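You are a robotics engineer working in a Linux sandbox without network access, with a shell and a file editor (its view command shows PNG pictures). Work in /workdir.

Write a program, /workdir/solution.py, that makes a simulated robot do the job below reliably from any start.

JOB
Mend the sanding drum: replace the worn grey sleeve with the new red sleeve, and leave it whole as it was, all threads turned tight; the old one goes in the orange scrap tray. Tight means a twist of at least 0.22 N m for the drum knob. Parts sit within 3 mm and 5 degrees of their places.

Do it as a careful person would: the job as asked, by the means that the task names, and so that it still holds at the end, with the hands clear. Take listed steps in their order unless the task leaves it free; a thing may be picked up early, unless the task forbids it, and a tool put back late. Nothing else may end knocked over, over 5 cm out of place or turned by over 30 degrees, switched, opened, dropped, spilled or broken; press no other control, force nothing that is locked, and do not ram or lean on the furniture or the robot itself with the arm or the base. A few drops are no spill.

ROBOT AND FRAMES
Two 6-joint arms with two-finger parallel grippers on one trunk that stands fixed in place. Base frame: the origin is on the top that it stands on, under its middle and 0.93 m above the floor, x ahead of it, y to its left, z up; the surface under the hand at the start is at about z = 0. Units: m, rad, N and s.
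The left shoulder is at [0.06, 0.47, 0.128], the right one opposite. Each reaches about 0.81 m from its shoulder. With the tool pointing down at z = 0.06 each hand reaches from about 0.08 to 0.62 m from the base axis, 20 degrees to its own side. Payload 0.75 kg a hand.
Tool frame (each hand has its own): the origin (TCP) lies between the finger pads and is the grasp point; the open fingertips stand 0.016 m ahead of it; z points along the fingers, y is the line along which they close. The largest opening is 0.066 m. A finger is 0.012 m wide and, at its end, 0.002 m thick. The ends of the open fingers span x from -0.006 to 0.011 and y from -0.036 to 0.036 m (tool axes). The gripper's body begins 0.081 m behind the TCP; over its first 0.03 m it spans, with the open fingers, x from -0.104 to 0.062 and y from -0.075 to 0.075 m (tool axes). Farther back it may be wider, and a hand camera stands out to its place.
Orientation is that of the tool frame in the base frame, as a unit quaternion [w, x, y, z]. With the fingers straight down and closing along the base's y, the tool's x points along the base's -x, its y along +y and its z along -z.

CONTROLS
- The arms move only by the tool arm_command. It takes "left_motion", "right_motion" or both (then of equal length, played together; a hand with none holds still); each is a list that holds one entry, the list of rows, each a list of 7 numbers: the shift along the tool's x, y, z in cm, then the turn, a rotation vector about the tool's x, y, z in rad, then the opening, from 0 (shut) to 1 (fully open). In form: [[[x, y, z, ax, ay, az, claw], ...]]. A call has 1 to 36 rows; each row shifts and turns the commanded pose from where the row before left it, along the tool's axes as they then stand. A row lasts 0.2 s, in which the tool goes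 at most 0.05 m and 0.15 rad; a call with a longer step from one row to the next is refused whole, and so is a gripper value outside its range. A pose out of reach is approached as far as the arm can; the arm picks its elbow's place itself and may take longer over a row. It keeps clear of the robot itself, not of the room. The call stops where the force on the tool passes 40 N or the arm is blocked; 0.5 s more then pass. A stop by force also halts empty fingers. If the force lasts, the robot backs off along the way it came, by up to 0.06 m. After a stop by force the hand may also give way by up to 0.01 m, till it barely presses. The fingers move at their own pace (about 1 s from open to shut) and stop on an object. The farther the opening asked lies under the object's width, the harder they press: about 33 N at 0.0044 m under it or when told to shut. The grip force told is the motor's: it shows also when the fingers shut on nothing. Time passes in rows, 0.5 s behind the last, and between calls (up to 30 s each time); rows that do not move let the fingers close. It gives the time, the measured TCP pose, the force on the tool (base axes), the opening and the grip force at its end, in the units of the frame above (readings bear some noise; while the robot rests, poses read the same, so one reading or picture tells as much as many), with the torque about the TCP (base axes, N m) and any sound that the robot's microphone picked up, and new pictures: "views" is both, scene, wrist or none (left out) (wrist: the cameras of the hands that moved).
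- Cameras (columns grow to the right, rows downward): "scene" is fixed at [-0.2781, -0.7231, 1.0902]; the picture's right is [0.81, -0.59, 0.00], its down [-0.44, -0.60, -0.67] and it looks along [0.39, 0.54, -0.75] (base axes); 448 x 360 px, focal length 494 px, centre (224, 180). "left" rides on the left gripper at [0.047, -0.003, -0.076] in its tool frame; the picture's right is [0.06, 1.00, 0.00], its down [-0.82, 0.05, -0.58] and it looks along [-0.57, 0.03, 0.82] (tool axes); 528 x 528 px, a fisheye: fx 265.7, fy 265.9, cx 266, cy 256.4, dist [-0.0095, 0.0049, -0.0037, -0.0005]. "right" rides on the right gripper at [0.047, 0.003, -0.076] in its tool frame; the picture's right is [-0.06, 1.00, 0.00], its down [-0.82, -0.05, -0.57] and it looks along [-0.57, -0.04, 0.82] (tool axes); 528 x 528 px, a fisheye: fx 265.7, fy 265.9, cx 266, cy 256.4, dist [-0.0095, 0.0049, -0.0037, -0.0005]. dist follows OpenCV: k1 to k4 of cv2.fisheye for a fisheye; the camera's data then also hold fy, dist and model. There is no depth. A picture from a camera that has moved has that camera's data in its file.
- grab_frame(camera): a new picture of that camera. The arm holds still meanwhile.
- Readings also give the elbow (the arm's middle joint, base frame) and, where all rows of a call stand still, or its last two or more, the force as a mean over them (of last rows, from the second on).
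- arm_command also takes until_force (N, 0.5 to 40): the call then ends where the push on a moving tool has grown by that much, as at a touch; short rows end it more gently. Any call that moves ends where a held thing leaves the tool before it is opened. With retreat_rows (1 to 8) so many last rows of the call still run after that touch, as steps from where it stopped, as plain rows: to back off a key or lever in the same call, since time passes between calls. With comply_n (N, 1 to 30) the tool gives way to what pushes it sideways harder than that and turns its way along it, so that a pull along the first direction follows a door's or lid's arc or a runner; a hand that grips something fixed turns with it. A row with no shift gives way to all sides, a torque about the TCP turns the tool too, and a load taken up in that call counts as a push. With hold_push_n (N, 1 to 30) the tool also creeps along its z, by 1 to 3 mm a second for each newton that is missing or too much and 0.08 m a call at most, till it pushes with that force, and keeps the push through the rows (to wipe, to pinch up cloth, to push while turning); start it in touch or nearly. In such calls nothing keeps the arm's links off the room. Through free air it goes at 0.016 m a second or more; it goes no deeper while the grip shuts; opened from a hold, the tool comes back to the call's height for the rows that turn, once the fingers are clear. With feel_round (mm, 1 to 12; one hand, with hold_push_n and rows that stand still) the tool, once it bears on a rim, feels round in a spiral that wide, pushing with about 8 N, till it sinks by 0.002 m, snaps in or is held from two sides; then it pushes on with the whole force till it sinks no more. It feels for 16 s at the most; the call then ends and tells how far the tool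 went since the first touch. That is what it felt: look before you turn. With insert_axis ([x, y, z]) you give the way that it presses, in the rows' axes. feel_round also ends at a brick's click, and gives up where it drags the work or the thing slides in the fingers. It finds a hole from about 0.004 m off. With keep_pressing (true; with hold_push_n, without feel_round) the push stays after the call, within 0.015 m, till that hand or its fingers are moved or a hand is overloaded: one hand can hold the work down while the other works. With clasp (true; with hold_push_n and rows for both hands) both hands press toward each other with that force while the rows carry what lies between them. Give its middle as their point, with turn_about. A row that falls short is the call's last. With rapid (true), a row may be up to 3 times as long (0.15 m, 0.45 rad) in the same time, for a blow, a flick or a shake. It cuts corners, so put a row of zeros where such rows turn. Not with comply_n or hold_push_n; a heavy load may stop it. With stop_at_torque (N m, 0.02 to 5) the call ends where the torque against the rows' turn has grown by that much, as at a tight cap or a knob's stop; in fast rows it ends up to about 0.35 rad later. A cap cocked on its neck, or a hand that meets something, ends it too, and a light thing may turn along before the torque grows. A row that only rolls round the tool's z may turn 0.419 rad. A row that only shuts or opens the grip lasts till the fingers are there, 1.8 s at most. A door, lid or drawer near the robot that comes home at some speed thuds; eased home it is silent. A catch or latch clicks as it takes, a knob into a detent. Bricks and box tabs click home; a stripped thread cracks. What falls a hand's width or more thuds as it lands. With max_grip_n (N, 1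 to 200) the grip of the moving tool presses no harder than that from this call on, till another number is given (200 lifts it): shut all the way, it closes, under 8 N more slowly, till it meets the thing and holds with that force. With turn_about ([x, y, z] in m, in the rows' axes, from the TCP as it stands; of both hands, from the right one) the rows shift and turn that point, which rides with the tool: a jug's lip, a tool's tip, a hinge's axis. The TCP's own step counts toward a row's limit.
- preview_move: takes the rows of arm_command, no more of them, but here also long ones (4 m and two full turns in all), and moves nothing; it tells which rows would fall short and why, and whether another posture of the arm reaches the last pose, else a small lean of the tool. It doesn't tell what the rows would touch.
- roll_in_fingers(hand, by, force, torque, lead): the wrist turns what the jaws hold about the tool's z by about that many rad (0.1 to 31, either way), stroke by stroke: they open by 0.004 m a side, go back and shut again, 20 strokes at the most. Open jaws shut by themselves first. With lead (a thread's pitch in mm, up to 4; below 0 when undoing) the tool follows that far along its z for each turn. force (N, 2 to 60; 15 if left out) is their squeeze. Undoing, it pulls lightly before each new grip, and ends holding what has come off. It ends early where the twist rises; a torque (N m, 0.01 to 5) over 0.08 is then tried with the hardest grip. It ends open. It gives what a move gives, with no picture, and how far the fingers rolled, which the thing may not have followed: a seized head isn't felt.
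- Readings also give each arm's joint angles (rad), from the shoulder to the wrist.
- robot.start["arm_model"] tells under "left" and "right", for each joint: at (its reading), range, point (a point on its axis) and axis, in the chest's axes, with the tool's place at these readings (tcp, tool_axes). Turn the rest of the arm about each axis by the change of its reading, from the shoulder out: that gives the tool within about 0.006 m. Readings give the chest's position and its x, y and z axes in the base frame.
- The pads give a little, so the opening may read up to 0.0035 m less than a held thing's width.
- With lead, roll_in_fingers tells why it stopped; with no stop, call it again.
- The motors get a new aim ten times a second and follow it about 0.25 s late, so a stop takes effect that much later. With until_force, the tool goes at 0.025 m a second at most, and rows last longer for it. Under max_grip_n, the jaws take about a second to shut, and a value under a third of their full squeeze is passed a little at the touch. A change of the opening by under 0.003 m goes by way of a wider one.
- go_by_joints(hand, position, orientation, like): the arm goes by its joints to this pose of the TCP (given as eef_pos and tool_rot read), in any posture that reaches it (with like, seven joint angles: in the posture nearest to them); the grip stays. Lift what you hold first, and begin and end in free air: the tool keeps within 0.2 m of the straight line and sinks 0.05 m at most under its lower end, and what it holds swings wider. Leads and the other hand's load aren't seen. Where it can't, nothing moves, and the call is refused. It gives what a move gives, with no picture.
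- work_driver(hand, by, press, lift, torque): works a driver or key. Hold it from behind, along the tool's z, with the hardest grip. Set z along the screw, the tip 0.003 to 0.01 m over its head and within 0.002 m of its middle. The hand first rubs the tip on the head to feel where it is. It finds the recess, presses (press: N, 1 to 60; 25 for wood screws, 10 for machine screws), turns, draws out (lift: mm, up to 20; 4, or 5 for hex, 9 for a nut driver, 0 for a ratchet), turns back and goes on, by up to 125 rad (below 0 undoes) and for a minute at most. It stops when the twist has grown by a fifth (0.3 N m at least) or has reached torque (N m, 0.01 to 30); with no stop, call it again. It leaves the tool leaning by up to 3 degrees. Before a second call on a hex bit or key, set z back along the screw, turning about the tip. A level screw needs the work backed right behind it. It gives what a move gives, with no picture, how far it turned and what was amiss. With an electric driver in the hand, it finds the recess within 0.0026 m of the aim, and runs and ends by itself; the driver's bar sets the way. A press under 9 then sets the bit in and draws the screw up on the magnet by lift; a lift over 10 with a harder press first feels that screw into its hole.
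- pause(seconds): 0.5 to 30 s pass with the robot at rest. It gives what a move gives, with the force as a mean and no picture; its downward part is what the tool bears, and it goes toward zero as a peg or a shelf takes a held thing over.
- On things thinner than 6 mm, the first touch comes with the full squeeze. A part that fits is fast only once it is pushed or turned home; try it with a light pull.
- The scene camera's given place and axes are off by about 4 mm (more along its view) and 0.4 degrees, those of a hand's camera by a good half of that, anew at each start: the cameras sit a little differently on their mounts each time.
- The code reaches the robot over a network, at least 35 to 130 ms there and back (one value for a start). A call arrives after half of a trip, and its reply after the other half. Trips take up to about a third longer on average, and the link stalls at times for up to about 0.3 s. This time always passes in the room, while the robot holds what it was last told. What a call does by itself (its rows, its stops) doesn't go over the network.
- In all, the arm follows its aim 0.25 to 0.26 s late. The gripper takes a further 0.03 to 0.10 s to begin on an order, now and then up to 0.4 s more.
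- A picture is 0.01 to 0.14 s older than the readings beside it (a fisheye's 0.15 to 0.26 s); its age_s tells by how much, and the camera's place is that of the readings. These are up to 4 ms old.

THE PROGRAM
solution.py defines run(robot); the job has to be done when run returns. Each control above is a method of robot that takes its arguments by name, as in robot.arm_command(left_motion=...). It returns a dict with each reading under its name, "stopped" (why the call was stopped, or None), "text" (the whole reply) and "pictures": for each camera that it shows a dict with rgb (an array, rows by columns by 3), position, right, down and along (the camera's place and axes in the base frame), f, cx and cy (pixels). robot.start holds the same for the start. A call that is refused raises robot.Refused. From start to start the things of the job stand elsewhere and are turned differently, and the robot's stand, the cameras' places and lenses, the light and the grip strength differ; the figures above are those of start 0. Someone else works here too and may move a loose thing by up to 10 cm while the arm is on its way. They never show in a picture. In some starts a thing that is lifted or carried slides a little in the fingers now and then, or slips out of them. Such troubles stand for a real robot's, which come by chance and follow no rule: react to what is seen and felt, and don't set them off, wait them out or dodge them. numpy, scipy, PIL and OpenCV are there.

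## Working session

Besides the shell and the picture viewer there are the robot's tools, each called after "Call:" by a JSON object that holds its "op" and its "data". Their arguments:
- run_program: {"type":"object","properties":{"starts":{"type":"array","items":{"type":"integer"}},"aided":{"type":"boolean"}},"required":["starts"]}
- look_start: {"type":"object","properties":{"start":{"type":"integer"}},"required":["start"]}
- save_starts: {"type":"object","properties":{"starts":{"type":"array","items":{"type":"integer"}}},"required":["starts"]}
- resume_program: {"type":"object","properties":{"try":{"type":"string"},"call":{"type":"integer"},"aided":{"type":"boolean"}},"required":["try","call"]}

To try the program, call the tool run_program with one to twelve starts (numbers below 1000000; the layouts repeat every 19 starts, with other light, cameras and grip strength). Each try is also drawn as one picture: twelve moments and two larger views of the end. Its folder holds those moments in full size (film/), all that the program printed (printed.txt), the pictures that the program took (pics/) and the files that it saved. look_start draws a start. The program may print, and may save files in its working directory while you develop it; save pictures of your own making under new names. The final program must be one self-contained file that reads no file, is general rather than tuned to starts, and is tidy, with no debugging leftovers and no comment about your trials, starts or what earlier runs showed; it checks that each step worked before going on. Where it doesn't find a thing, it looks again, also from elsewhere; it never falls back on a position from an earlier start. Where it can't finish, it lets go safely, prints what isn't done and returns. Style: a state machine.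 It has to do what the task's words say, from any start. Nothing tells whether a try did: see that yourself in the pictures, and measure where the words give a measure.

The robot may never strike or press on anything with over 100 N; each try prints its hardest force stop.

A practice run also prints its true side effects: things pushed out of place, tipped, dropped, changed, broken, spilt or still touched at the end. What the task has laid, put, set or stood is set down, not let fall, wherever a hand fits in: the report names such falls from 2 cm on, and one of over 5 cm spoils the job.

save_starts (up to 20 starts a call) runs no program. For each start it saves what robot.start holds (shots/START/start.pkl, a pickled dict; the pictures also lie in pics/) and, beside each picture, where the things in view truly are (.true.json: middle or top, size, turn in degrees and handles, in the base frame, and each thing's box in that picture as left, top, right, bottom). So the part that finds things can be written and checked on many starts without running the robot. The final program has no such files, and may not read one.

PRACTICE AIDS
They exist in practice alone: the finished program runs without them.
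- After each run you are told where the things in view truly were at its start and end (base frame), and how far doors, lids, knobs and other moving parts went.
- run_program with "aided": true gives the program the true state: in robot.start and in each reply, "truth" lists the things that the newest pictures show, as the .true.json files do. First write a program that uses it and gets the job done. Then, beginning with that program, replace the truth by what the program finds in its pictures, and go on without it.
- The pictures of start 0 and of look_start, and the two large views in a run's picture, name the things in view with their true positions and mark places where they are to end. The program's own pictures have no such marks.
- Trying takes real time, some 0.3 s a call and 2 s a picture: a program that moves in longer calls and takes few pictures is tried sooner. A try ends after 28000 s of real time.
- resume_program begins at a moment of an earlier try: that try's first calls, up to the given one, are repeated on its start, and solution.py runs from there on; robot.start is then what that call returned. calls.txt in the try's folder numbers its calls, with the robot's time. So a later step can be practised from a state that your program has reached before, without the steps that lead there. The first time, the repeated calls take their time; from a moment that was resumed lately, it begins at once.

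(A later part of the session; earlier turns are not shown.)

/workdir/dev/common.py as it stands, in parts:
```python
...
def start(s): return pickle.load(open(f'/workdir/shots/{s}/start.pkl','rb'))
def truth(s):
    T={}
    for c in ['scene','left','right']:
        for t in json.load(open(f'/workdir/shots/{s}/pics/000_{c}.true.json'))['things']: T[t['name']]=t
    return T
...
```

```bash
cd /workdir/dev; cat > z.py <<'E'
from common import *
def im(s,c): return start(s)['pictures'][c]['rgb'][:,:,::-1].copy()
L=[im(7,'left')[20:140,340:480],im(7,'left')[100:220,110:250],im(10,'left')[0:120,340:480],im(10,'left')[50:170,110:250],im(2,'right')[0:120,120:260],im(17,'left')[80:200,80:220]]
L=[cv2.resize(a,None,fx=4,fy=4,interpolation=cv2.INTER_CUBIC) for a in L]
cv2.imwrite('z.png',np.vstack([np.hstack(L[:3]),np.hstack(L[3:])]))
print(im(7,'left')[22:38,250,::-1].T)
print(im(7,'left')[100,425:440,::-1].T)
print(im(7,'left')[230:246,250,::-1].T)
E
python3 z.py
```

```text
[[202 199 194 187 198 227 250 232 177 143 136 139 138 139 137 138]
 [186 184 179 174 187 219 244 230 181 153 151 154 154 155 153 153]
 [176 173 169 164 178 210 236 222 176 151 150 153 153 154 152 153]]
[[128 127 128 134 164 193 182 152 142 147 151 154 152 154 156]
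 [140 139 138 139 163 185 169 137 124 128 131 133 131 134 137]
 [138 136 135 135 156 175 158 125 114 117 120 121 118 120 121]]
[[116 117 117 116 118 131 163 178 152 122 124 133 139 142 146 146]
 [125 126 126 124 124 133 160 168 138 107 109 117 123 125 128 127]
 [121 122 123 121 120 126 149 155 125  95  97 104 108 110 113 112]]
```

View /workdir/dev/z.png

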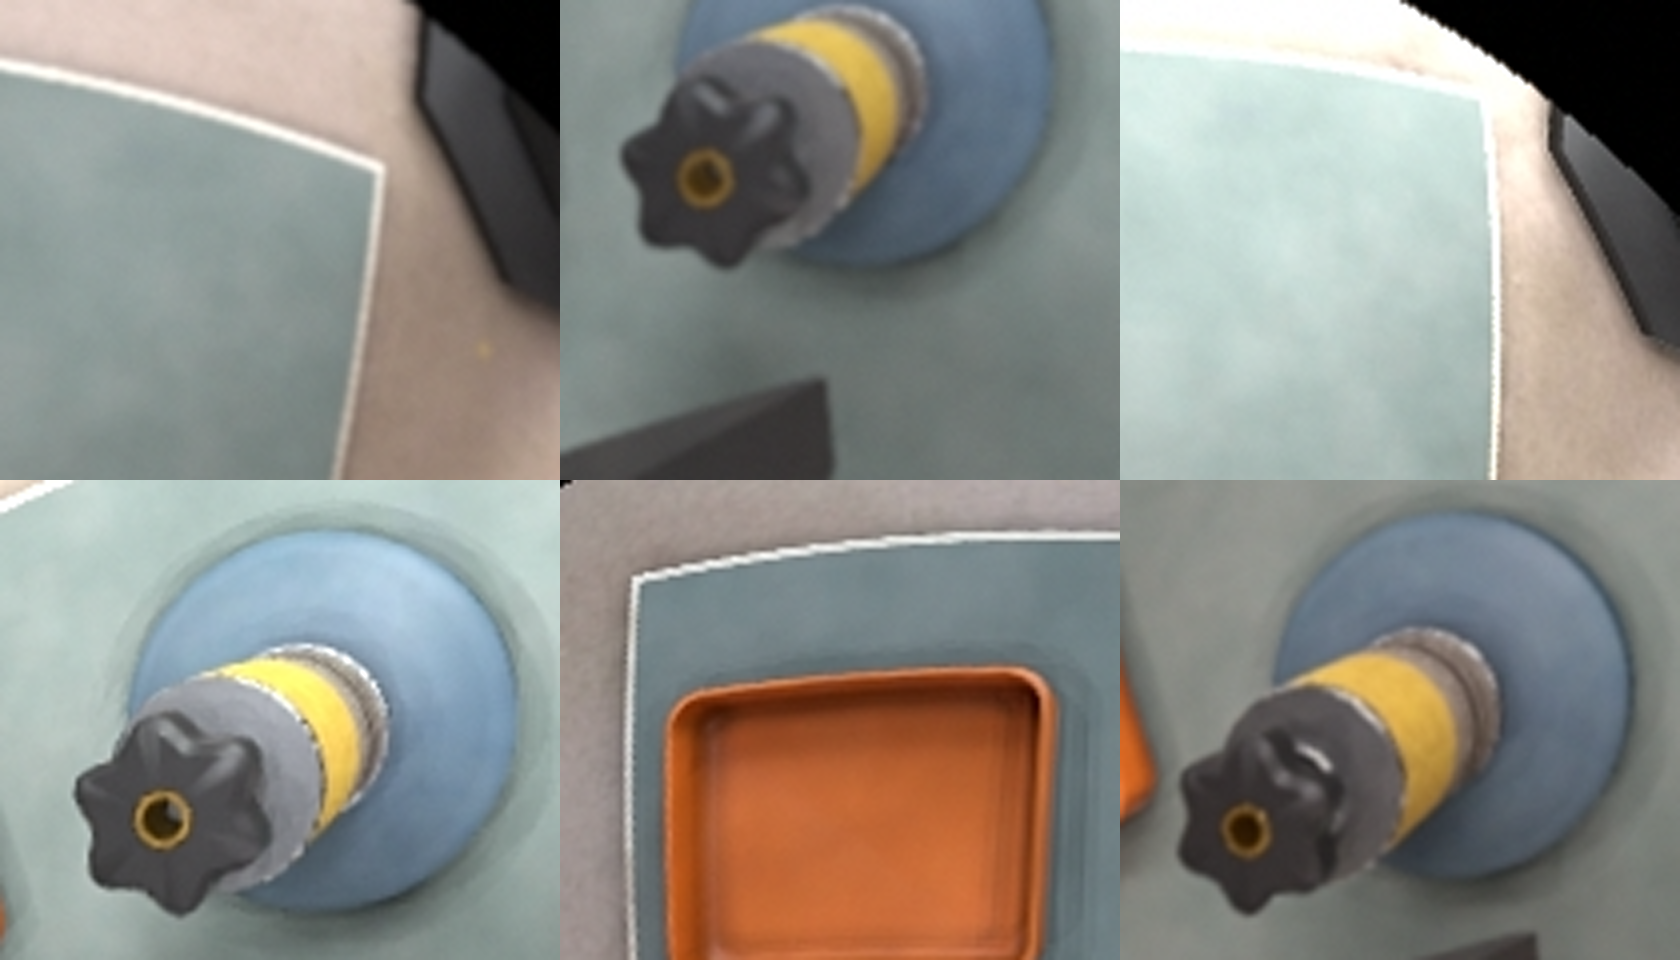

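```bash
cd /workdir/dev; cat > vis0.py <<'E'
import numpy as np, cv2
from scipy.spatial.transform import Rotation as Rot
def rotv(v): return cv2.Rodrigues(np.asarray(v,float))[0]
def logr(R): return Rot.from_matrix(R).as_rotvec()
class View:
    def __init__(s,p):
        s.p=p; s.rgb=p['rgb'].astype(np.float32)
        u,_,v=np.linalg.svd(np.array([p['right'],p['down'],p['along']],float).T)
        s.R0=u@v; s.t0=np.array(p['position'],float); s.R=s.R0.copy(); s.t=s.t0.copy()
    def pc(s,X):
        p=s.p
        if p.get('model')=='fisheye':
            r=np.hypot(X[:,0],X[:,1])+1e-12; th=np.arctan2(r,X[:,2]); k=p['dist'];t2=th*th
            td=th*(1+t2*(k[0]+t2*(k[1]+t2*(k[2]+t2*k[3]))))
            return np.c_[p['cx']+p['f']*td*X[:,0]/r,p['cy']+p['fy']*td*X[:,1]/r]
        return np.c_[p['cx']+p['f']*X[:,0]/X[:,2],p['cy']+p['f']*X[:,1]/X[:,2]]
    def proj(s,X,R=None,t=None):
        return s.pc((np.atleast_2d(X)-(s.t if t is None else t))@(s.R if R is None else R))
    def sample(s,uv,img=None):
        return cv2.remap(s.rgb if img is None else img,uv[...,0].astype(np.float32),uv[...,1].astype(np.float32),cv2.INTER_LINEAR,borderValue=0)
def board_pts(b,inset=.004):
    a=b[2];u=np.array([np.cos(a),np.sin(a),0]);v=np.array([-np.sin(a),np.cos(a),0]);c=np.array([b[0],b[1],.011])
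    hx,hy=.31-inset,.155-inset;P=[];N=[];T=[]
    for sg in(1,-1):
        for x in np.arange(-hx+.008,hx-.005,.005): P.append(c+u*x+sg*v*hy);N.append(sg*v);T.append(u)
        for y in np.arange(-hy+.008,hy-.005,.005): P.append(c+v*y+sg*u*hx);N.append(sg*u);T.append(v)
    return np.array(P),np.array(N),np.array(T)
def normals(V,P,N,T):
    uv=V.proj(P);t=V.proj(P+T*1e-4)-uv;n=np.c_[t[:,1],-t[:,0]];n/=np.linalg.norm(n,axis=1)[:,None]+1e-12
    n*=np.sign(((V.proj(P+N*1e-4)-uv)*n).sum(1))[:,None]
    return uv,n
def board_edges(V,P,N,T,S):
    uv,n=normals(V,P,N,T)
    o=np.arange(-S-9,S+9.01,.5);prof=V.sample(uv[:,None]+o[None,:,None]*n[:,None])
    L=prof.sum(2)+1;a=(prof[...,0]-prof[...,1])/L;R=prof[...,0]
    m=len(o)-36;sl=lambda A,k:A[:,18+k:18+k+m]
    g=(sl(R,1)-sl(R,-1))/(sl(R,-6)+10)
    ain=(sl(a,-5)+sl(a,-9)+sl(a,-14))/3;aout=(sl(a,8)+sl(a,12)+sl(a,17))/3
    ok=(aout-ain>.018)&(ain<.012)&(ain>-.11)&(aout<.12)&(sl(L,-14)>120)&(sl(L,17)>150)&(sl(L,3)>sl(L,-8)*1.05)&(np.abs(sl(L,-14)/sl(L,-6)-1)<.2)
    ok[:,1:-1]&=(g[:,1:-1]>=g[:,2:])&(g[:,1:-1]>=g[:,:-2]);ok[:,0]=ok[:,-1]=False
    sc=np.where(ok,g,0);k=sc.argmax(1);i=np.arange(len(k));good=sc[i,k]>.04;k=k.clip(1,m-2)
    y0,y1,y2=g[i,k-1],g[i,k],g[i,k+1];off=o[18+k]+.25*(y0-y2)/np.minimum(y0-2*y1+y2,-1e-6)
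    return good,uv+off[:,None]*n,n
def fit_cam(V,b,inset=.004,sig=(.01,.07)):
    P,N,T=board_pts(b,inset)
    for S,sc in((40,12),(20,5),(8,2),(4,1),(3,.6)):
        good,q,n=board_edges(V,P,N,T,S);Pg,q,n=P[good],q[good],n[good]
        for it in range(4):
            f=lambda d:((V.proj(Pg,rotv(d[3:])@V.R,V.t+d[:3])-q)*n).sum(1)
            r=f(np.zeros(6));J=np.array([(f(np.eye(6)[k]*1e-5)-r)/1e-5 for k in range(6)]).T
            w=1/(1+(r/sc)**2)**2/max(sc,1)**2/4;W=np.diag([1/sig[0]**2]*3+[1/sig[1]**2]*3)
            e=np.r_[V.t-V.t0,logr(V.R@V.R0.T)];H=J.T@(J*w[:,None])+W
            d=-np.linalg.solve(H,J.T@(w*r)+W@e);V.t=V.t+d[:3];V.R=rotv(d[3:])@V.R
    inl=np.abs(r)<1.5
    return inl.sum(),np.sqrt((r[inl]**2).mean()),np.sqrt(np.diag(np.linalg.inv(H)))
E
cat > t1.py <<'E'
from common import *;from vis0 import *
import time
for s in range(19):
    d=start(s);T=truth(s)
    if 'sanding drum kit board' not in T: continue
    b=T['sanding drum kit board'];b=[*b['centre'][:2],np.radians(b['yaw'])]
    for c in('left','right'):
        V=View(d['pictures'][c]);t0=time.time();n,rms,sd=fit_cam(V,b)
        dR=V.R@V.R0.T;tcp=np.array(d[c+'_eef_pos']);dt=V.t+dR@(tcp-V.t0)-tcp
        print(s,c,n,round(rms,2),'cam',((V.t-V.t0)*1000).round(1),'tcp',(dt*1000).round(1),np.degrees(logr(dR)).round(1),(sd[:3]*1000).round(1),np.degrees(sd[3:]).round(2))
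E
python3 t1.py
```

```text
0 left 175 0.18 cam [ 0.7 -2.7 -1.1] tcp [ 3.4 -4.3  0.6] [ 1.2 -2.  -3.8] [4.1 7.  2.5] [0.63 0.63 0.34]
0 right 178 0.15 cam [ 0.4  0.6 -0. ] tcp [1.8 1.6 0.8] [-0.6 -1.   2.1] [7.7 7.6 9. ] [1.02 1.02 0.38]
2 left 240 0.18 cam [-2.5 -3.9 -3.2] tcp [ 0.5 -3.6 -1.3] [-0.  -2.3  0.5] [3.2 2.9 2.3] [0.28 0.51 0.11]
2 right 258 0.19 cam [-1.4 -0.3  3.8] tcp [-0.9 -1.5  4.2] [-1.1 -0.4  0.3] [3.2 2.2 1. ] [0.22 0.44 0.12]
3 left 121 0.11 cam [ 1.5 -2.6  1.1] tcp [ 0.4 -3.4  0.4] [-3.2  0.7  4.2] [6.7 9.4 9.9] [1.44 1.07 0.19]
3 right 206 0.18 cam [ 3.1 -2.1  3.2] tcp [ 3.8 -5.4  3.8] [-2.7 -0.5  0.4] [5.4 2.8 1.6] [0.36 0.76 0.16]
4 left 237 0.19 cam [-1.8 -3.5  1.6] tcp [-0.2  0.6  2.9] [ 2.1 -1.3  1.7] [4.  2.2 1.3] [0.24 0.55 0.13]
4 right 257 0.19 cam [-3.8 -1.8  9. ] tcp [-4.6 -0.3  8.4] [ 1.7  0.6 -0.9] [3.  2.5 1.5] [0.23 0.44 0.1 ]
5 left 118 0.15 cam [-2.  -1.5  0.5] tcp [-5.1 -4.2 -1.3] [-2.6  2.3  1.1] [5.9 9.7 9.2] [1.15 0.59 0.39]
5 right 197 0.15 cam [-0.5  1.5  2.5] tcp [ 1.4 -0.7  3.9] [ 0.4 -1.7 -3.3] [7.4 2.5 4.8] [0.33 1.13 0.15]
6 left 164 0.17 cam [ 1.9 -1.2  3.7] tcp [ 0.4 -3.4  2.8] [-2.5  1.1  1.4] [7.5 5.4 4.3] [0.83 0.77 0.39]
6 right 285 0.2 cam [ 1.  -3.9  6.7] tcp [-1.8 -2.4  5. ] [0.9 2.1 0.4] [5.5 1.8 1.1] [0.21 0.68 0.11]
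7 left 252 0.19 cam [0.8 1.4 3.3] tcp [3.7 4.4 5.5] [ 2.5 -2.3 -0.1] [2.9 3.7 1.1] [0.36 0.41 0.12]
7 right 257 0.2 cam [-2.9  4.2  4.7] tcp [-4.5  2.9  3.8] [ 1.9  1.  -5. ] [3.4 2.1 1.6] [0.2  0.49 0.1 ]
8 left 105 0.15 cam [ 2.5 -1.5  1.5] tcp [ 0.8 -1.9  0.5] [-0.7  1.2  0.7] [6.5 9.4 9.4] [1.24 0.82 0.38]
8 right 148 0.16 cam [ 1.7 -1.5  0.6] tcp [ 4.2 -1.8  2.2] [-1.5 -1.8  2.1] [9.3 6.  9.9] [0.98 1.45 0.29]
9 left 198 0.17 cam [-2.1 -7.8 -0.6] tcp [ 3.  -4.6  3. ] [ 2.9 -3.9 -0.6] [3.4 2.9 1. ] [0.28 0.47 0.14]
9 right 208 0.19 cam [ 0.6  1.5 -3.9] tcp [ 4.1 -2.5 -1.3] [-2.8 -2.7 -0.5] [6.1 2.9 2.2] [0.38 0.88 0.18]
10 left 278 0.24 cam [-4.6 -6.9 -4.5] tcp [ 0.6 -6.1 -1. ] [ 2.3 -3.9 -2.5] [2.7 2.5 0.9] [0.24 0.38 0.1 ]
10 right 220 0.2 cam [-1.6  3.6  3.8] tcp [0.3 2.8 5.1] [-0.5 -1.5 -0.2] [3.9 2.5 2. ] [0.24 0.59 0.11]
11 left 254 0.21 cam [-0.9  1.9  0.3] tcp [-0.1 -0.9  0.7] [-1.3 -0.6 -1.5] [3.7 2.7 1.5] [0.25 0.51 0.1 ]
11 right 207 0.16 cam [-0.8 -1.6  2.9] tcp [-1.5 -0.3  2.4] [ 1.7  0.4 -1.1] [4.  3.8 2.3] [0.4  0.58 0.19]
13 left 245 0.16 cam [0.8 5.9 3.8] tcp [0.3 4.4 3.4] [ 0.7  0.5 -3.2] [3.  2.1 0.8] [0.21 0.42 0.12]
13 right 222 0.2 cam [-5.9  5.2  4.9] tcp [-2.7  6.9  6.8] [ 0.1 -2.4  1.9] [4.2 2.2 1.2] [0.22 0.58 0.12]
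14 left 211 0.2 cam [4.8 2.3 3.2] tcp [5.  8.  3.8] [ 2.6 -0.4  2.8] [3.9 2.2 0.8] [0.23 0.54 0.11]
14 right 182 0.15 cam [ 2.1 -2.7  0.6] tcp [ 3.2 -5.4  1.5] [-3.5 -0.6  2.3] [5.  7.6 5.3] [0.72 0.89 0.31]
15 left 272 0.21 cam [-3.8 -0.3  7.1] tcp [-3.7 -4.   7. ] [-0.9  0.1 -3. ] [3.1 3.3 1.1] [0.31 0.42 0.1 ]
15 right 221 0.21 cam [4.2 3.7 1.7] tcp [ 5.4 -3.   3. ] [-3.3 -1.1 -2.9] [4.5 2.  1.2] [0.22 0.63 0.12]
16 left 231 0.18 cam [-5.7 -8.2 -1.4] tcp [-0.8 -5.8  2.1] [ 1.3 -3.9  0.9] [3.9 2.3 1.7] [0.22 0.57 0.11]
16 right 224 0.2 cam [-0.2  5.3 -3.2] tcp [ 2.   3.2 -1.6] [-2.3 -1.6  1.1] [3.3 3.  1.8] [0.27 0.5  0.11]
17 left 203 0.16 cam [ 0.  -4.1 -2.7] tcp [ 2.8 -1.9 -0.7] [ 1.5 -2.2  0.3] [3.4 3.5 1.3] [0.34 0.49 0.18]
17 right 220 0.15 cam [ 0.7 -1.6  3.1] tcp [-0.3 -4.4  2.6] [-1.7  0.7 -0.9] [4.8 2.8 2.2] [0.33 0.71 0.14]
18 left 222 0.2 cam [-1.9  0.7  7. ] tcp [-4.3 -2.7  5.6] [-1.8  1.8 -1.3] [3.4 2.4 0.9] [0.25 0.47 0.12]
18 right 230 0.17 cam [-1.8  3.2  3.4] tcp [-2.8  3.6  2.7] [ 1.8  0.7 -2.4] [4.8 1.8 1. ] [0.19 0.66 0.11]
```

```bash
cd /workdir/dev; cat > kin0.py <<'E'
JN=[0,1,3,4,5,6]
class Kin:
    def __init__(s,st,h):
        m=st['arm_model'][h];c=np.array(st['chest position']);A=np.array(st['chest axes']).T
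        s.at=np.array(m['at'])[JN];s.lim=np.array(m['range'])[JN]
        s.pt=np.array(m['point'])[JN]@A.T+c;s.ax=np.array(m['axis'])[JN]@A.T;s.ax/=np.linalg.norm(s.ax,axis=1)[:,None]
        s.p=A@np.array(m['tcp'])+c;u,_,v=np.linalg.svd(A@np.array(m['tool_axes']).T);s.R=u@v
    def fk(s,q):
        R=np.eye(3);t=np.zeros(3);ax=[];pt=[]
        for i in range(6):
            ax.append(R@s.ax[i]);pt.append(R@s.pt[i]+t)
            Q=rotv(s.ax[i]*(q[i]-s.at[i]));t=t+R@(s.pt[i]-Q@s.pt[i]);R=R@Q
        p=R@s.p+t;ax=np.array(ax)
        return p,R@s.R,np.vstack([np.cross(ax,p-np.array(pt)).T,ax.T])
    def ik(s,p,R,q):
        q=np.array(q,float)
        for i in range(40):
            a,B,J=s.fk(q);e=np.r_[p-a,logr(R@B.T)]
            if np.abs(e).max()<1e-6:break
            d=np.linalg.solve(J.T@J+1e-6*np.eye(6),J.T@e);q=q+d*min(1,.3/np.abs(d).max())
        return q
def pose(r,h): return np.array(r[h+'_eef_pos']),Rot.from_quat(np.roll(r[h+'_tool_rot'],-1)).as_matrix()
DOWN=np.diag([-1.,1,-1])
def down(yaw): return rotv([0,0,yaw])@DOWN
E
cat > e2.py <<'E'
import pickle
def run(robot):
    st=robot.start;log=[]
    T={t['name']:t for t in st['truth']} if isinstance(st['truth'],list) else st['truth']
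    print(st['truth'] if not isinstance(st['truth'],list) else list(T))
    cmd={h:pose(st,h) for h in('left','right')}
    def go(h,p,R,g=1,views='none',v=.03):
        p0,R0=cmd[h];w=logr(R0.T@R);n=int(max(1,np.ceil(np.linalg.norm(p-p0)/v),np.ceil(np.linalg.norm(w)/.14)));rows=[]
        for k in range(n):
            Rk=R0@rotv(w*k/n);rows.append([*(Rk.T@(p-p0)/n*100),*(w/n),g])
        rows+=[[0,0,0,0,0,0,g]]*2
        r=robot.arm_command(**{h+'_motion':[[list(map(float,x)) for x in rows]]},views=views);cmd[h]=(p,R)
        log.append((h,p,R,r));
        if r['stopped']:print(r['stopped'])
        return r
    c=np.array(T['sanding drum stand']['centre']);c[2]=0
    go('left',np.array([.28,.33,.27]),down(0))
    rng=np.random.default_rng(0)
    for h,sg in(('right',-1),('left',1)):
        for z,yaw,dx,dy in[(.24,0,0,0),(.2,0,0,0),(.185,0,0,0),(.185,.5,0,0),(.185,1,0,0),(.185,1.5,0,0),(.185,.5,0,0),(.185,-.5,0,0),(.185,-1,0,0),(.185,0,0,0),(.2,0,.05,.1),(.12,0,.05,.12),(.06,0,.1,.12),(.2,0,.05,.1),(.2,0,0,0)]:
            go(h,c+[dx,dy*sg,z],down(-sg*yaw),views='wrist')
        for g in(.75,.5,.25,0,1):
            go(h,c+[0,0,.2],down(0),g);go(h,c+[0,0,.2],down(0),g,views='wrist')
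        for k in range(25):
            a=rng.choice([.002,.005,.015])
            go(h,c+[0,0,.21]+rng.uniform(-1,1,3)*a,rotv(rng.uniform(-1,1,3)*a*3)@down(0))
        go(h,c+[0,sg*.1,.24],down(0));go(h,np.array([.28,sg*.33,.27]),down(0))
    pickle.dump((st,log),open('log.pkl','wb'))
E
cat vis0.py kin0.py e2.py > ../solution.py
```

```text
(no output)
```

Call:
{"op": "run_program", "data": {"starts": [7], "aided": true}}

```text
start 7: the program ran to its end; ended at 161 s after 105 calls; force stops 0; side effects: none; picture: runs/003_start7/film.png
truly, at the start (base frame, m): sanding drum stand middle [0.273, 0.013, 0.079], turned -82.0 degrees; new red sleeve middle [0.212, 0.158, 0.03], turned -149.0 degrees; yellow sleeve middle [0.273, 0.013, 0.104], turned -82.0 degrees; flange washer middle [0.273, 0.013, 0.129], turned -82.0 degrees; drum knob middle [0.273, 0.013, 0.146], turned -82.0 degrees; worn grey sleeve middle [0.273, 0.013, 0.066], turned -82.0 degrees; scrap top [0.264, -0.173, 0.015], turned -88.0 degrees; orange scrap tray middle [0.264, -0.173, 0.025], turned -88.0 degrees; sanding drum kit board middle [0.305, 0.049, 0.006], turned -88.0 degrees; sanding drum leaflet middle [0.614, -0.033, 0.133], turned -82.0 degrees
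truly, at the end (base frame, m): sanding drum stand middle [0.272, 0.015, 0.079], turned -82.0 degrees; new red sleeve middle [0.212, 0.158, 0.03], turned -149.0 degrees; yellow sleeve middle [0.273, 0.015, 0.104], turned -81.0 degrees; flange washer middle [0.272, 0.016, 0.129], turned -73.0 degrees; drum knob middle [0.272, 0.015, 0.146], turned -51.0 degrees; worn grey sleeve middle [0.273, 0.015, 0.066], turned -81.0 degrees; scrap top [0.264, -0.173, 0.015], turned -88.0 degrees; orange scrap tray middle [0.264, -0.173, 0.025], turned -88.0 degrees; long cardboard box middle [0.34, -0.68, 0.1], turned -178.0 degrees; sanding drum kit board middle [0.305, 0.049, 0.006], turned -88.0 degrees
['sanding drum stand', 'new red sleeve', 'yellow sleeve', 'flange washer', 'drum knob', 'worn grey sleeve', 'scrap', 'orange scrap tray', 'sanding drum kit board', 'sanding drum leaflet']
```

```bash
cd /workdir/dev; ls ../runs/003_start7 ../runs/003_start7/pics | head -20; cat > t2.py <<'E'
from common import *;exec(open('vis0.py').read());exec(open('kin0.py').read())
st,log=pickle.load(open('../runs/003_start7/log.pkl','rb'))
K={h:Kin(st,h) for h in('left','right')}
b=[.305,.049,np.radians(-88)];ims=[]
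np.set_printoptions(linewidth=200,suppress=True)
for i,(h,p,R,r) in enumerate(log):
    q=np.array(r[h+'_joint angles'])[JN];pm,Rm=pose(r,h);qc=K[h].ik(p,R,q);qm=K[h].ik(pm,Rm,q)
    s=f"{i} {h[0]} {((qc-qm)*1000).round().astype(int)} {((qm-q)*1000).round().astype(int)} e{((pm-p)*1000).round(1)}"
    if r['pictures']:
        V=View(r['pictures'][h]);n,rms,sd=fit_cam(V,b);dR=V.R@V.R0.T;dt=V.t+dR@(pm-V.t0)-pm
        k=[t for t in r['truth'] if t['name']=='drum knob']
        s+=f" | {pm.round(3)} {n} {rms:.2f} {(dt*1000).round(1)} {np.degrees(logr(dR)).round(1)} sd{sd[:3].max()*1000:.0f} {k[0]['yaw'] if k else ''}"
        ims.append(r['pictures'][h]['rgb'][:,:,::-1])
    if i<50 or r['pictures']:print(s)
cv2.imwrite('z.png',np.vstack([np.hstack([ims[j][:400] for j in row]) for row in((2,5,8),(11,12,19))]))
E
python3 t2.py
```

```text
../runs/003_start7:
calls.txt
film
film.png
log.pkl
pics
printed.txt
solution.py

../runs/003_start7/pics:
000_left.json
000_left.png
000_right.json
000_right.png
000_scene.json
000_scene.png
002_right.json
002_right.png
003_right.json
003_right.png
0 l [  8 -12   3  -9  -4   3] [-1  1 -2  0  1  1] e[ 1.4 -0.4 -2.3]
1 r [ 10  -3  58   2 -46  15] [  0  28 -58   0  30  -1] e[  0.1 -13.9   9.8] | [ 0.273 -0.001  0.25 ] 244 0.20 [-2.4  1.   9.2] [ 2.3  0.9 -4.6] sd4 -82.0
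2 r [   9   48 -137    4   42   14] [-1  1 -1  0  1  0] e[ -0.3 -13.7 -14.5] | [ 0.273 -0.001  0.186] 166 0.18 [-3.9  1.2  2.7] [ 1.7  1.  -5.2] sd4 -82.0
3 r [   8   37 -102    4   32   13] [ 0  3 -3  0  3  0] e[  0.4 -11.9 -10.8] | [0.273 0.001 0.174] 165 0.19 [-3.4  1.4  3. ] [ 1.8  1.1 -5.4] sd4 -82.0
4 r [   8   41 -109    8   35    4] [ 1  3 -4 -2  3  1] e[  0.4 -12.6 -10.4] | [0.273 0.    0.175] 196 0.16 [-2.3  2.6  3.4] [ 2.   1.3 -5.4] sd3 -82.0
5 r [   9   43 -103    6   30    7] [ 0  1 -2  2  1 -1] e[  0.5 -12.8  -7.6] | [0.274 0.    0.177] 189 0.11 [-1.8  3.4  3.6] [ 2.   1.5 -5.4] sd3 -82.0
6 r [   8   45 -103    6   29   10] [ 1 -1  0 -1  0 -2] e[ -0.1 -12.8  -6.7] | [0.273 0.    0.178] 179 0.18 [-2.8  4.6  3.3] [ 2.1  1.7 -5.3] sd3 -82.0
7 r [   8   47 -110    3   39   10] [ 0 -1  1  0 -1 -2] e[  0.  -12.   -7.6] | [0.273 0.001 0.177] 204 0.17 [-1.9  2.7  3.4] [ 1.9  1.3 -5.4] sd2 -82.0
8 r [   8   45 -107    4   38   15] [ 1  2 -4  0  3 -2] e[  0.  -11.8  -7.7] | [0.273 0.001 0.177] 171 0.11 [-3.6  1.   3.4] [ 1.7  1.4 -5.3] sd3 -82.0
9 r [   8   45 -106    2   36   18] [ 0  2 -5 -2  4  0] e[ -0.4 -11.8  -7.4] | [0.273 0.001 0.178] 140 0.14 [-6.   0.3  2.6] [ 1.7  1.2 -5.3] sd6 -82.0
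10 r [   8   48 -110    0   38    6] [ 0  1 -3 -1  2  0] e[ -0.8 -12.2  -7.1] | [0.272 0.001 0.178] 172 0.18 [-3.4  1.8  3.1] [ 1.8  1.2 -5.4] sd3 -82.0
11 r [ 12  17 -51   0   7  14] [-1  2 -2  1  2 -1] e[ -1.1 -10.8  -7.3] | [ 0.322 -0.098  0.193] 111 0.17 [-3.7  1.6  3.9] [ 2.2  0.9 -5.6] sd6 -82.0
12 r [ 15  14 -39   0  -2  17] [-1  3 -3  0  3  0] e[ -1.  -12.9  -5.1] | [ 0.322 -0.12   0.115] 55 0.21 [-2.1 -2.7 -0.4] [ 2.7  0.3 -5.7] sd9 -82.0
13 r [ 18  53 -66  -2   9  21] [ 0  0 -1  0  1 -1] e[ -3.5 -16.7   6.6] | [ 0.37  -0.124  0.067] 49 0.16 [-1.9 -3.6  1.1] [ 3.   0.3 -5.8] sd8 -82.0
14 r [ 17  26 -78  -1  20  19] [ 1 -2  1  0 -1  0] e[ -1.1 -14.9 -11.6] | [ 0.322 -0.102  0.188] 109 0.17 [-3.7  1.5  3.5] [ 2.2  0.9 -5.6] sd6 -82.0
15 r [  13   92 -145    1   56   15] [ 1  2 -4  0  1 -1] e[  0.7 -15.7   5.7] | [ 0.274 -0.003  0.206] 212 0.22 [-3.5  1.2  3.2] [ 1.9  1.3 -5.2] sd3 -82.0
16 r [  12   93 -147    3   58   15] [ 0  1 -1  0  1 -1] e[  0.6 -15.6   5.5]
17 r [  12   93 -148    3   59   15] [ 0  1 -1  0  0  0] e[  0.5 -15.5   5.3] | [ 0.274 -0.002  0.205] 196 0.19 [-3.2  1.3  3.3] [ 1.9  1.3 -5.2] sd4 -82.0
18 r [  11   91 -146    6   57   15] [ 1  3 -3 -2  2  0] e[  0.7 -15.5   5.2]
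19 r [  11   92 -147    6   58   14] [ 1  2 -2 -2  1  0] e[  0.6 -15.5   5.1] | [ 0.274 -0.002  0.205] 184 0.19 [-3.   2.   3.4] [ 1.8  1.3 -5.2] sd5 -82.0
20 r [  11   92 -148    3   59   16] [-1  0 -1  0  0 -1] e[  0.1 -15.1   5. ]
21 r [  11   92 -148    3   60   16] [-1  0 -1  0 -1 -1] e[  0.1 -15.1   4.9] | [ 0.273 -0.002  0.205] 174 0.20 [-3.1  1.5  3.4] [ 1.9  1.3 -5.2] sd6 -82.0
22 r [  11   92 -147    5   60   16] [-1  0  0 -1 -1 -1] e[  0.4 -15.    5. ]
23 r [  11   91 -146    5   59   16] [-1  1 -1 -1  0 -2] e[  0.5 -15.    5.1] | [ 0.274 -0.002  0.205] 177 0.18 [-2.8  0.4  3.2] [ 2.   1.4 -5.2] sd3 -82.0
24 r [  11   92 -149    4   63   16] [-1 -2  2 -1 -2 -1] e[  0.4 -14.6   4.7]
25 r [  11   90 -146    2   61   15] [-1  0 -1  1  0 -1] e[  0.3 -14.3   4.5] | [ 0.273 -0.001  0.204] 211 0.20 [-3.6  1.4  3.2] [ 1.9  1.3 -5.2] sd3 -82.0
26 r [  9  32 -89   3  29  14] [ 1  0  0 -1 -1  0] e[  0.5 -11.5 -10.3]
27 r [   9  100 -159    3   59   11] [ 1  2 -2 -1  1  0] e[ -0.7 -15.1   6.8]
28 r [   5   86 -140    8   51   15] [ 1  2 -4  0  3 -1] e[ -1.6 -13.2   4.9]
29 r [  11   80 -124    3   41    9] [ 1  2 -6  0  3  0] e[  0.6 -14.1   6.1]
30 r [   7  122 -198    1   80   10] [ 1  1 -3 -1  2  0] e[ -2.8 -15.3   7.3]
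31 r [   7  116 -186    4   75    9] [ 0  0  0  0 -1 -1] e[ -2.  -14.2   8.3]
32 r [  12   59 -140    2   54   15] [-1  3 -6  0  4 -1] e[  2.2 -11.6  -8.9]
33 r [  10   45 -116    6   36   14] [-1  2 -3 -1  2  1] e[  1.7 -11.9  -9.7]
34 r [  10   39 -104    8   33   15] [ 1  1 -4  0  1 -2] e[  2.  -12.4  -9.9]
35 r [   8   87 -144    3   53    9] [ 0  2 -2  2  1  1] e[ -1.1 -14.9   3.4]
36 r [   9  281 -525    7  244    2] [ 0  2 -4  0  2 -2] e[ -0.1 -15.8   6.8]
37 r [   3  271 -507   11  228   10] [ 1  4 -6 -1  5 -1] e[ -3.1 -15.2   6.5]
38 r [   4   72 -175    3   70   10] [-1  3 -5  2  3  0] e[ -2.  -10.7 -11.7]
39 r [  3  16  13   0 -10  -7] [  1   6 -13  -1   7  -1] e[ -4.7 -14.6   4.8]
40 r [   4  106 -260    5  116   -5] [ 0  2 -4 -2  2  0] e[ -2.3 -14.8 -19.5]
41 r [  1  19   2   4 -10  -8] [ 0  1 -2  1  2 -1] e[ -5.3 -15.4   4.4]
42 r [   9  278 -592   -2  296    1] [ 1  3 -5  0  2  0] e[ -0.4 -11.1 -13.8]
43 r [   8   79 -189    2   86   -2] [ 0  1 -3  0  2  0] e[ -0.4 -12.8 -13.2]
44 r [   3   86 -204    3  101   -3] [ 0  2 -2  1  0  0] e[ -2.6 -10.8 -14.1]
45 r [   7   85 -208    3   95   -2] [-1  3 -7 -1  6 -1] e[ -1.  -13.  -15.3]
46 r [   9   75 -110    0   50   -2] [ 1 -5  8  1 -6 -2] e[ -2.  -17.    3.6]
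47 r [   4  106 -246    3  117   -2] [ 0  5 -9  0  6  0] e[ -2.6 -11.7 -13.9]
48 r [   9   78 -190    4   90   -4] [ 0  2 -3 -1  3 -1] e[  0.1 -13.  -14. ]
49 r [   5   79 -199   -3   96    2] [ 0  0  1  0 -1  1] e[ -2.8 -11.6 -16.7]
53 l [ 3  9 -2 -2 -3  2] [0 0 0 0 0 1] e[0.3 2.2 3.9] | [0.273 0.015 0.244] 257 0.13 [2.6 4.4 4.9] [ 2.2 -2.3  0.1] sd4 -82.0
54 l [  2 -39  19  -2 -14   0] [-1  1 -2  0  2  1] e[  1.9  -2.1 -14.1] | [0.275 0.011 0.186] 207 0.19 [3.8 4.6 4.7] [ 2.2 -2.4 -0.5] sd3 -82.0
55 l [  2 -35  12  -2 -11   0] [-1  1  0  0  2  1] e[  1.5  -1.1 -14. ] | [0.274 0.012 0.171] 188 0.17 [3.8 5.  4.5] [ 2.2 -2.4 -0.7] sd3 -82.0
56 l [  2 -27  -1   2   1  -2] [-1 -2  1 -1 -1 -1] e[  1.8  -0.6 -13.9] | [0.275 0.012 0.171] 189 0.16 [5.2 5.2 4.7] [ 2.1 -2.5 -0.7] sd3 -82.0
57 l [  2 -26  -1   3  -3  -3] [-1 -1  0  0  0 -1] e[  1.8   0.2 -13.2] | [0.275 0.013 0.172] 168 0.12 [6.3 3.7 4.4] [ 2.1 -2.5 -0.6] sd3 -82.0
58 l [  2 -28   4   6  -3 -11] [ 0  2 -3 -2  4  1] e[  2.5  -0.5 -12.8] | [0.276 0.012 0.172] 144 0.17 [6.8 2.6 4.3] [ 1.9 -2.5 -0.6] sd3 -82.0
59 l [  2 -25  -2   3   1   7] [ 0  1 -1  0  2 -1] e[  1.8  -0.3 -13.1] | [0.275 0.013 0.172] 189 0.16 [5.3 5.1 4.7] [ 2.1 -2.5 -0.7] sd3 -82.0
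60 l [  2 -23   0   1  -3   3] [ 0  0 -2  2  0 -1] e[  1.2  -0.1 -11.7] | [0.274 0.013 0.173] 205 0.18 [2.6 3.7 4.6] [ 2.6 -2.1 -0.9] sd3 -82.0
61 l [  1 -21  -3   5   2   7] [ 0 -1  2 -1 -2 -1] e[  1.6  -0.3 -11.6] | [0.275 0.013 0.173] 184 0.13 [2.6 2.3 4.6] [ 2.4 -1.9 -0.7] sd4 -82.0
62 l [  1 -19  -2   2  -2  -5] [-1 -1  2  1 -1 -2] e[  1.    0.3 -10.1] | [0.274 0.013 0.175] 192 0.18 [3.5 5.1 4.7] [ 2.4 -2.3 -0.6] sd3 -82.0
63 l [ -9 -17  -2 -17   5  -1] [-1  0 -3  1  1 -1] e[-4.9 -5.7 -8.4] | [0.318 0.107 0.192] 106 0.12 [4.6 4.4 4.7] [ 2.8 -2.  -1. ] sd9 -73.0
64 l [10 50 31 -2 -1 -6] [-1 -1  0  0 -1  0] e[ 7.8 -3.7 30.8] | [0.331 0.129 0.151] 71 0.18 [4.1 3.9 5. ] [ 2.9 -1.8 -1.4] sd9 -59.0
65 l [105  52   4  43  12 -47] [ 0  0 -2  0  3 -1] e[43.7 36.3 25.4] | [0.417 0.169 0.085] 69 0.14 [4.  3.9 5.2] [ 3.4 -1.5 -2.1] sd9 -45.0
66 l [  5 -20 -12  -3   2   3] [ 0  1 -3  1  4  0] e[  1.    1.5 -12.4] | [0.324 0.114 0.188] 97 0.12 [4.9 4.4 4.6] [ 2.8 -1.9 -1. ] sd9 -51.0
67 l [  2  19 -16   1   5   0] [-1  1 -4 -2  3  1] e[-0.2  3.1  4.5] | [0.273 0.016 0.204] 223 0.20 [3.4 4.7 4.3] [ 2.3 -2.4 -0.5] sd4 -51.0
69 l [  2  18 -14   1   4   0] [0 0 0 0 1 1] e[-0.2  2.9  4.6] | [0.273 0.016 0.205] 211 0.18 [3.5 5.2 4.7] [ 2.2 -2.4 -0.4] sd4 -51.0
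71 l [  1  18 -15   1   4   0] [ 0 -2  1  0 -2  1] e[-0.3  2.8  4.4] | [0.273 0.016 0.204] 198 0.20 [3.7 5.3 4.8] [ 2.2 -2.4 -0.4] sd6 -51.0
73 l [  1  15 -12   2   2   1] [ 0 -2  1 -1 -1  0] e[-0.3  2.7  4.2] | [0.273 0.016 0.204] 187 0.17 [4.  5.2 4.8] [ 2.2 -2.4 -0.5] sd7 -51.0
75 l [ 1 13 -5  3 -4  1] [ 1  0  1  0 -2  0] e[-0.3  2.7  4.9] | [0.273 0.016 0.205] 199 0.14 [3.6 3.6 4.5] [ 2.4 -2.3 -0.5] sd3 -51.0
77 l [ 1 12 -4  1 -1  1] [-1 -1  2  2  0  0] e[0.  1.8 4.8] | [0.273 0.015 0.205] 220 0.17 [3.3 5.4 4.7] [ 2.2 -2.4 -0.4] sd3 -51.0
```

View /workdir/dev/z.png

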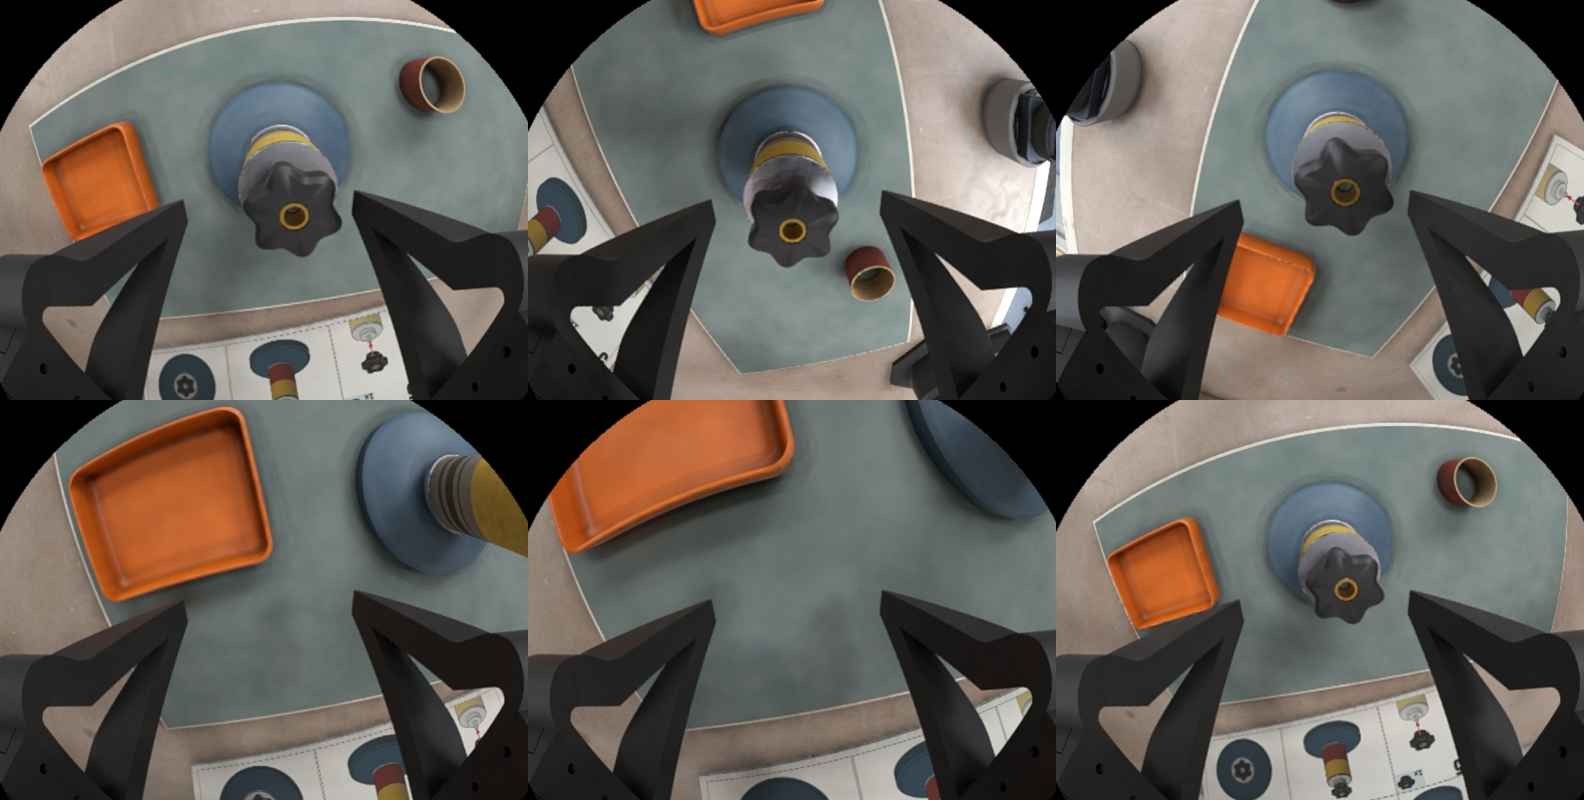

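```bash
cd /workdir/dev; cat > t3.py <<'E'
from common import *
st,log=pickle.load(open('../runs/003_start7/log.pkl','rb'))
ims=[]
for i in(62,63,64,65,66,67):
    h,p,R,r=log[i];ims.append(r['pictures'][h]['rgb'][:400,:,::-1])
    print(i,p,r['left_eef_pos'],r['left_wrist_force'],r['time'],[(t['name'][:6],t['centre'],t['yaw'],t['tilt']) for t in r['truth'] if t['name'] in('drum knob','sanding drum stand')])
print(log[65][3]['text'][-600:])
cv2.imwrite('z.png',cv2.resize(np.vstack([np.hstack(ims[:3]),np.hstack(ims[3:])]),None,fx=.7,fy=.7,interpolation=cv2.INTER_AREA))
E
python3 t3.py
```

```text
62 [0.273 0.013 0.185] [0.274, 0.0133, 0.1749] [2.3, -6.7, 1.2] 102.5 [('sandin', [0.273, 0.013, 0.079], -82.0, 0), ('drum k', [0.273, 0.013, 0.146], -82.0, 0)]
63 [0.323 0.113 0.2  ] [0.3181, 0.1073, 0.1916] [4.6, -12.2, 3.4] 104.4 [('sandin', [0.294, 0.056, 0.101], -73.0, 33), ('drum k', [0.308, 0.09, 0.157], -73.0, 33)]
64 [0.323 0.133 0.12 ] [0.3308, 0.1293, 0.1508] [5.9, -1.1, 30.5] 106.1 [('sandin', [0.3, 0.069, 0.102], -68.0, 42), ('drum k', [0.316, 0.112, 0.152], -59.0, 42)]
65 [0.373 0.133 0.06 ] [0.4167, 0.1693, 0.0854] [22.0, 19.4, 16.3] 107.7 [('sandin', [0.364, 0.104, 0.076], -46.0, 86), ('drum k', [0.411, 0.153, 0.081], -45.0, 86)]
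66 [0.323 0.113 0.2  ] [0.324, 0.1145, 0.1876] [-0.4, 0.4, -3.9] 109.9 [('sandin', [0.272, 0.015, 0.079], -82.0, 0), ('drum k', [0.272, 0.015, 0.146], -51.0, 0)]
67 [0.273 0.013 0.2  ] [0.2728, 0.0161, 0.2045] [-5.3, 10.9, -6.0] 111.8 [('sandin', [0.272, 0.015, 0.079], -82.0, 0), ('drum k', [0.272, 0.015, 0.146], -51.0, 0)]
0.717, 0.391, 0.0, 1.515, -0.042, 1.168, 0.869]
left_elbow: [0.1887, 0.3608, 0.3833]
right_eef_pos: [0.2737, -0.3442, 0.2666]
right_tool_rot: [-0.001, 0.006, 1.0, 0.007]
right_wrist_force: [2.3, 1.0, -0.6]
right_mean force: [1.67, 1.03, 0.51]
right_torque: [0.02, 0.0, -0.02]
right_opening: 0.066
right_grasp_force: 0.1
right_joint angles: [0.522, -0.363, 0.0, 1.812, 0.014, 1.688, 0.536]
right_elbow: [0.016, -0.4955, 0.4307]
left joints allow a turn about the tool's z of: [3.84, -2.094]
chest position: [-0.0001, -0.0, 0.1279]
chest axes: [[1.0, 0.0, 0.0002], [0.0, 1.0, 0.0], [-0.0002, 0.0, 1.0]]
```

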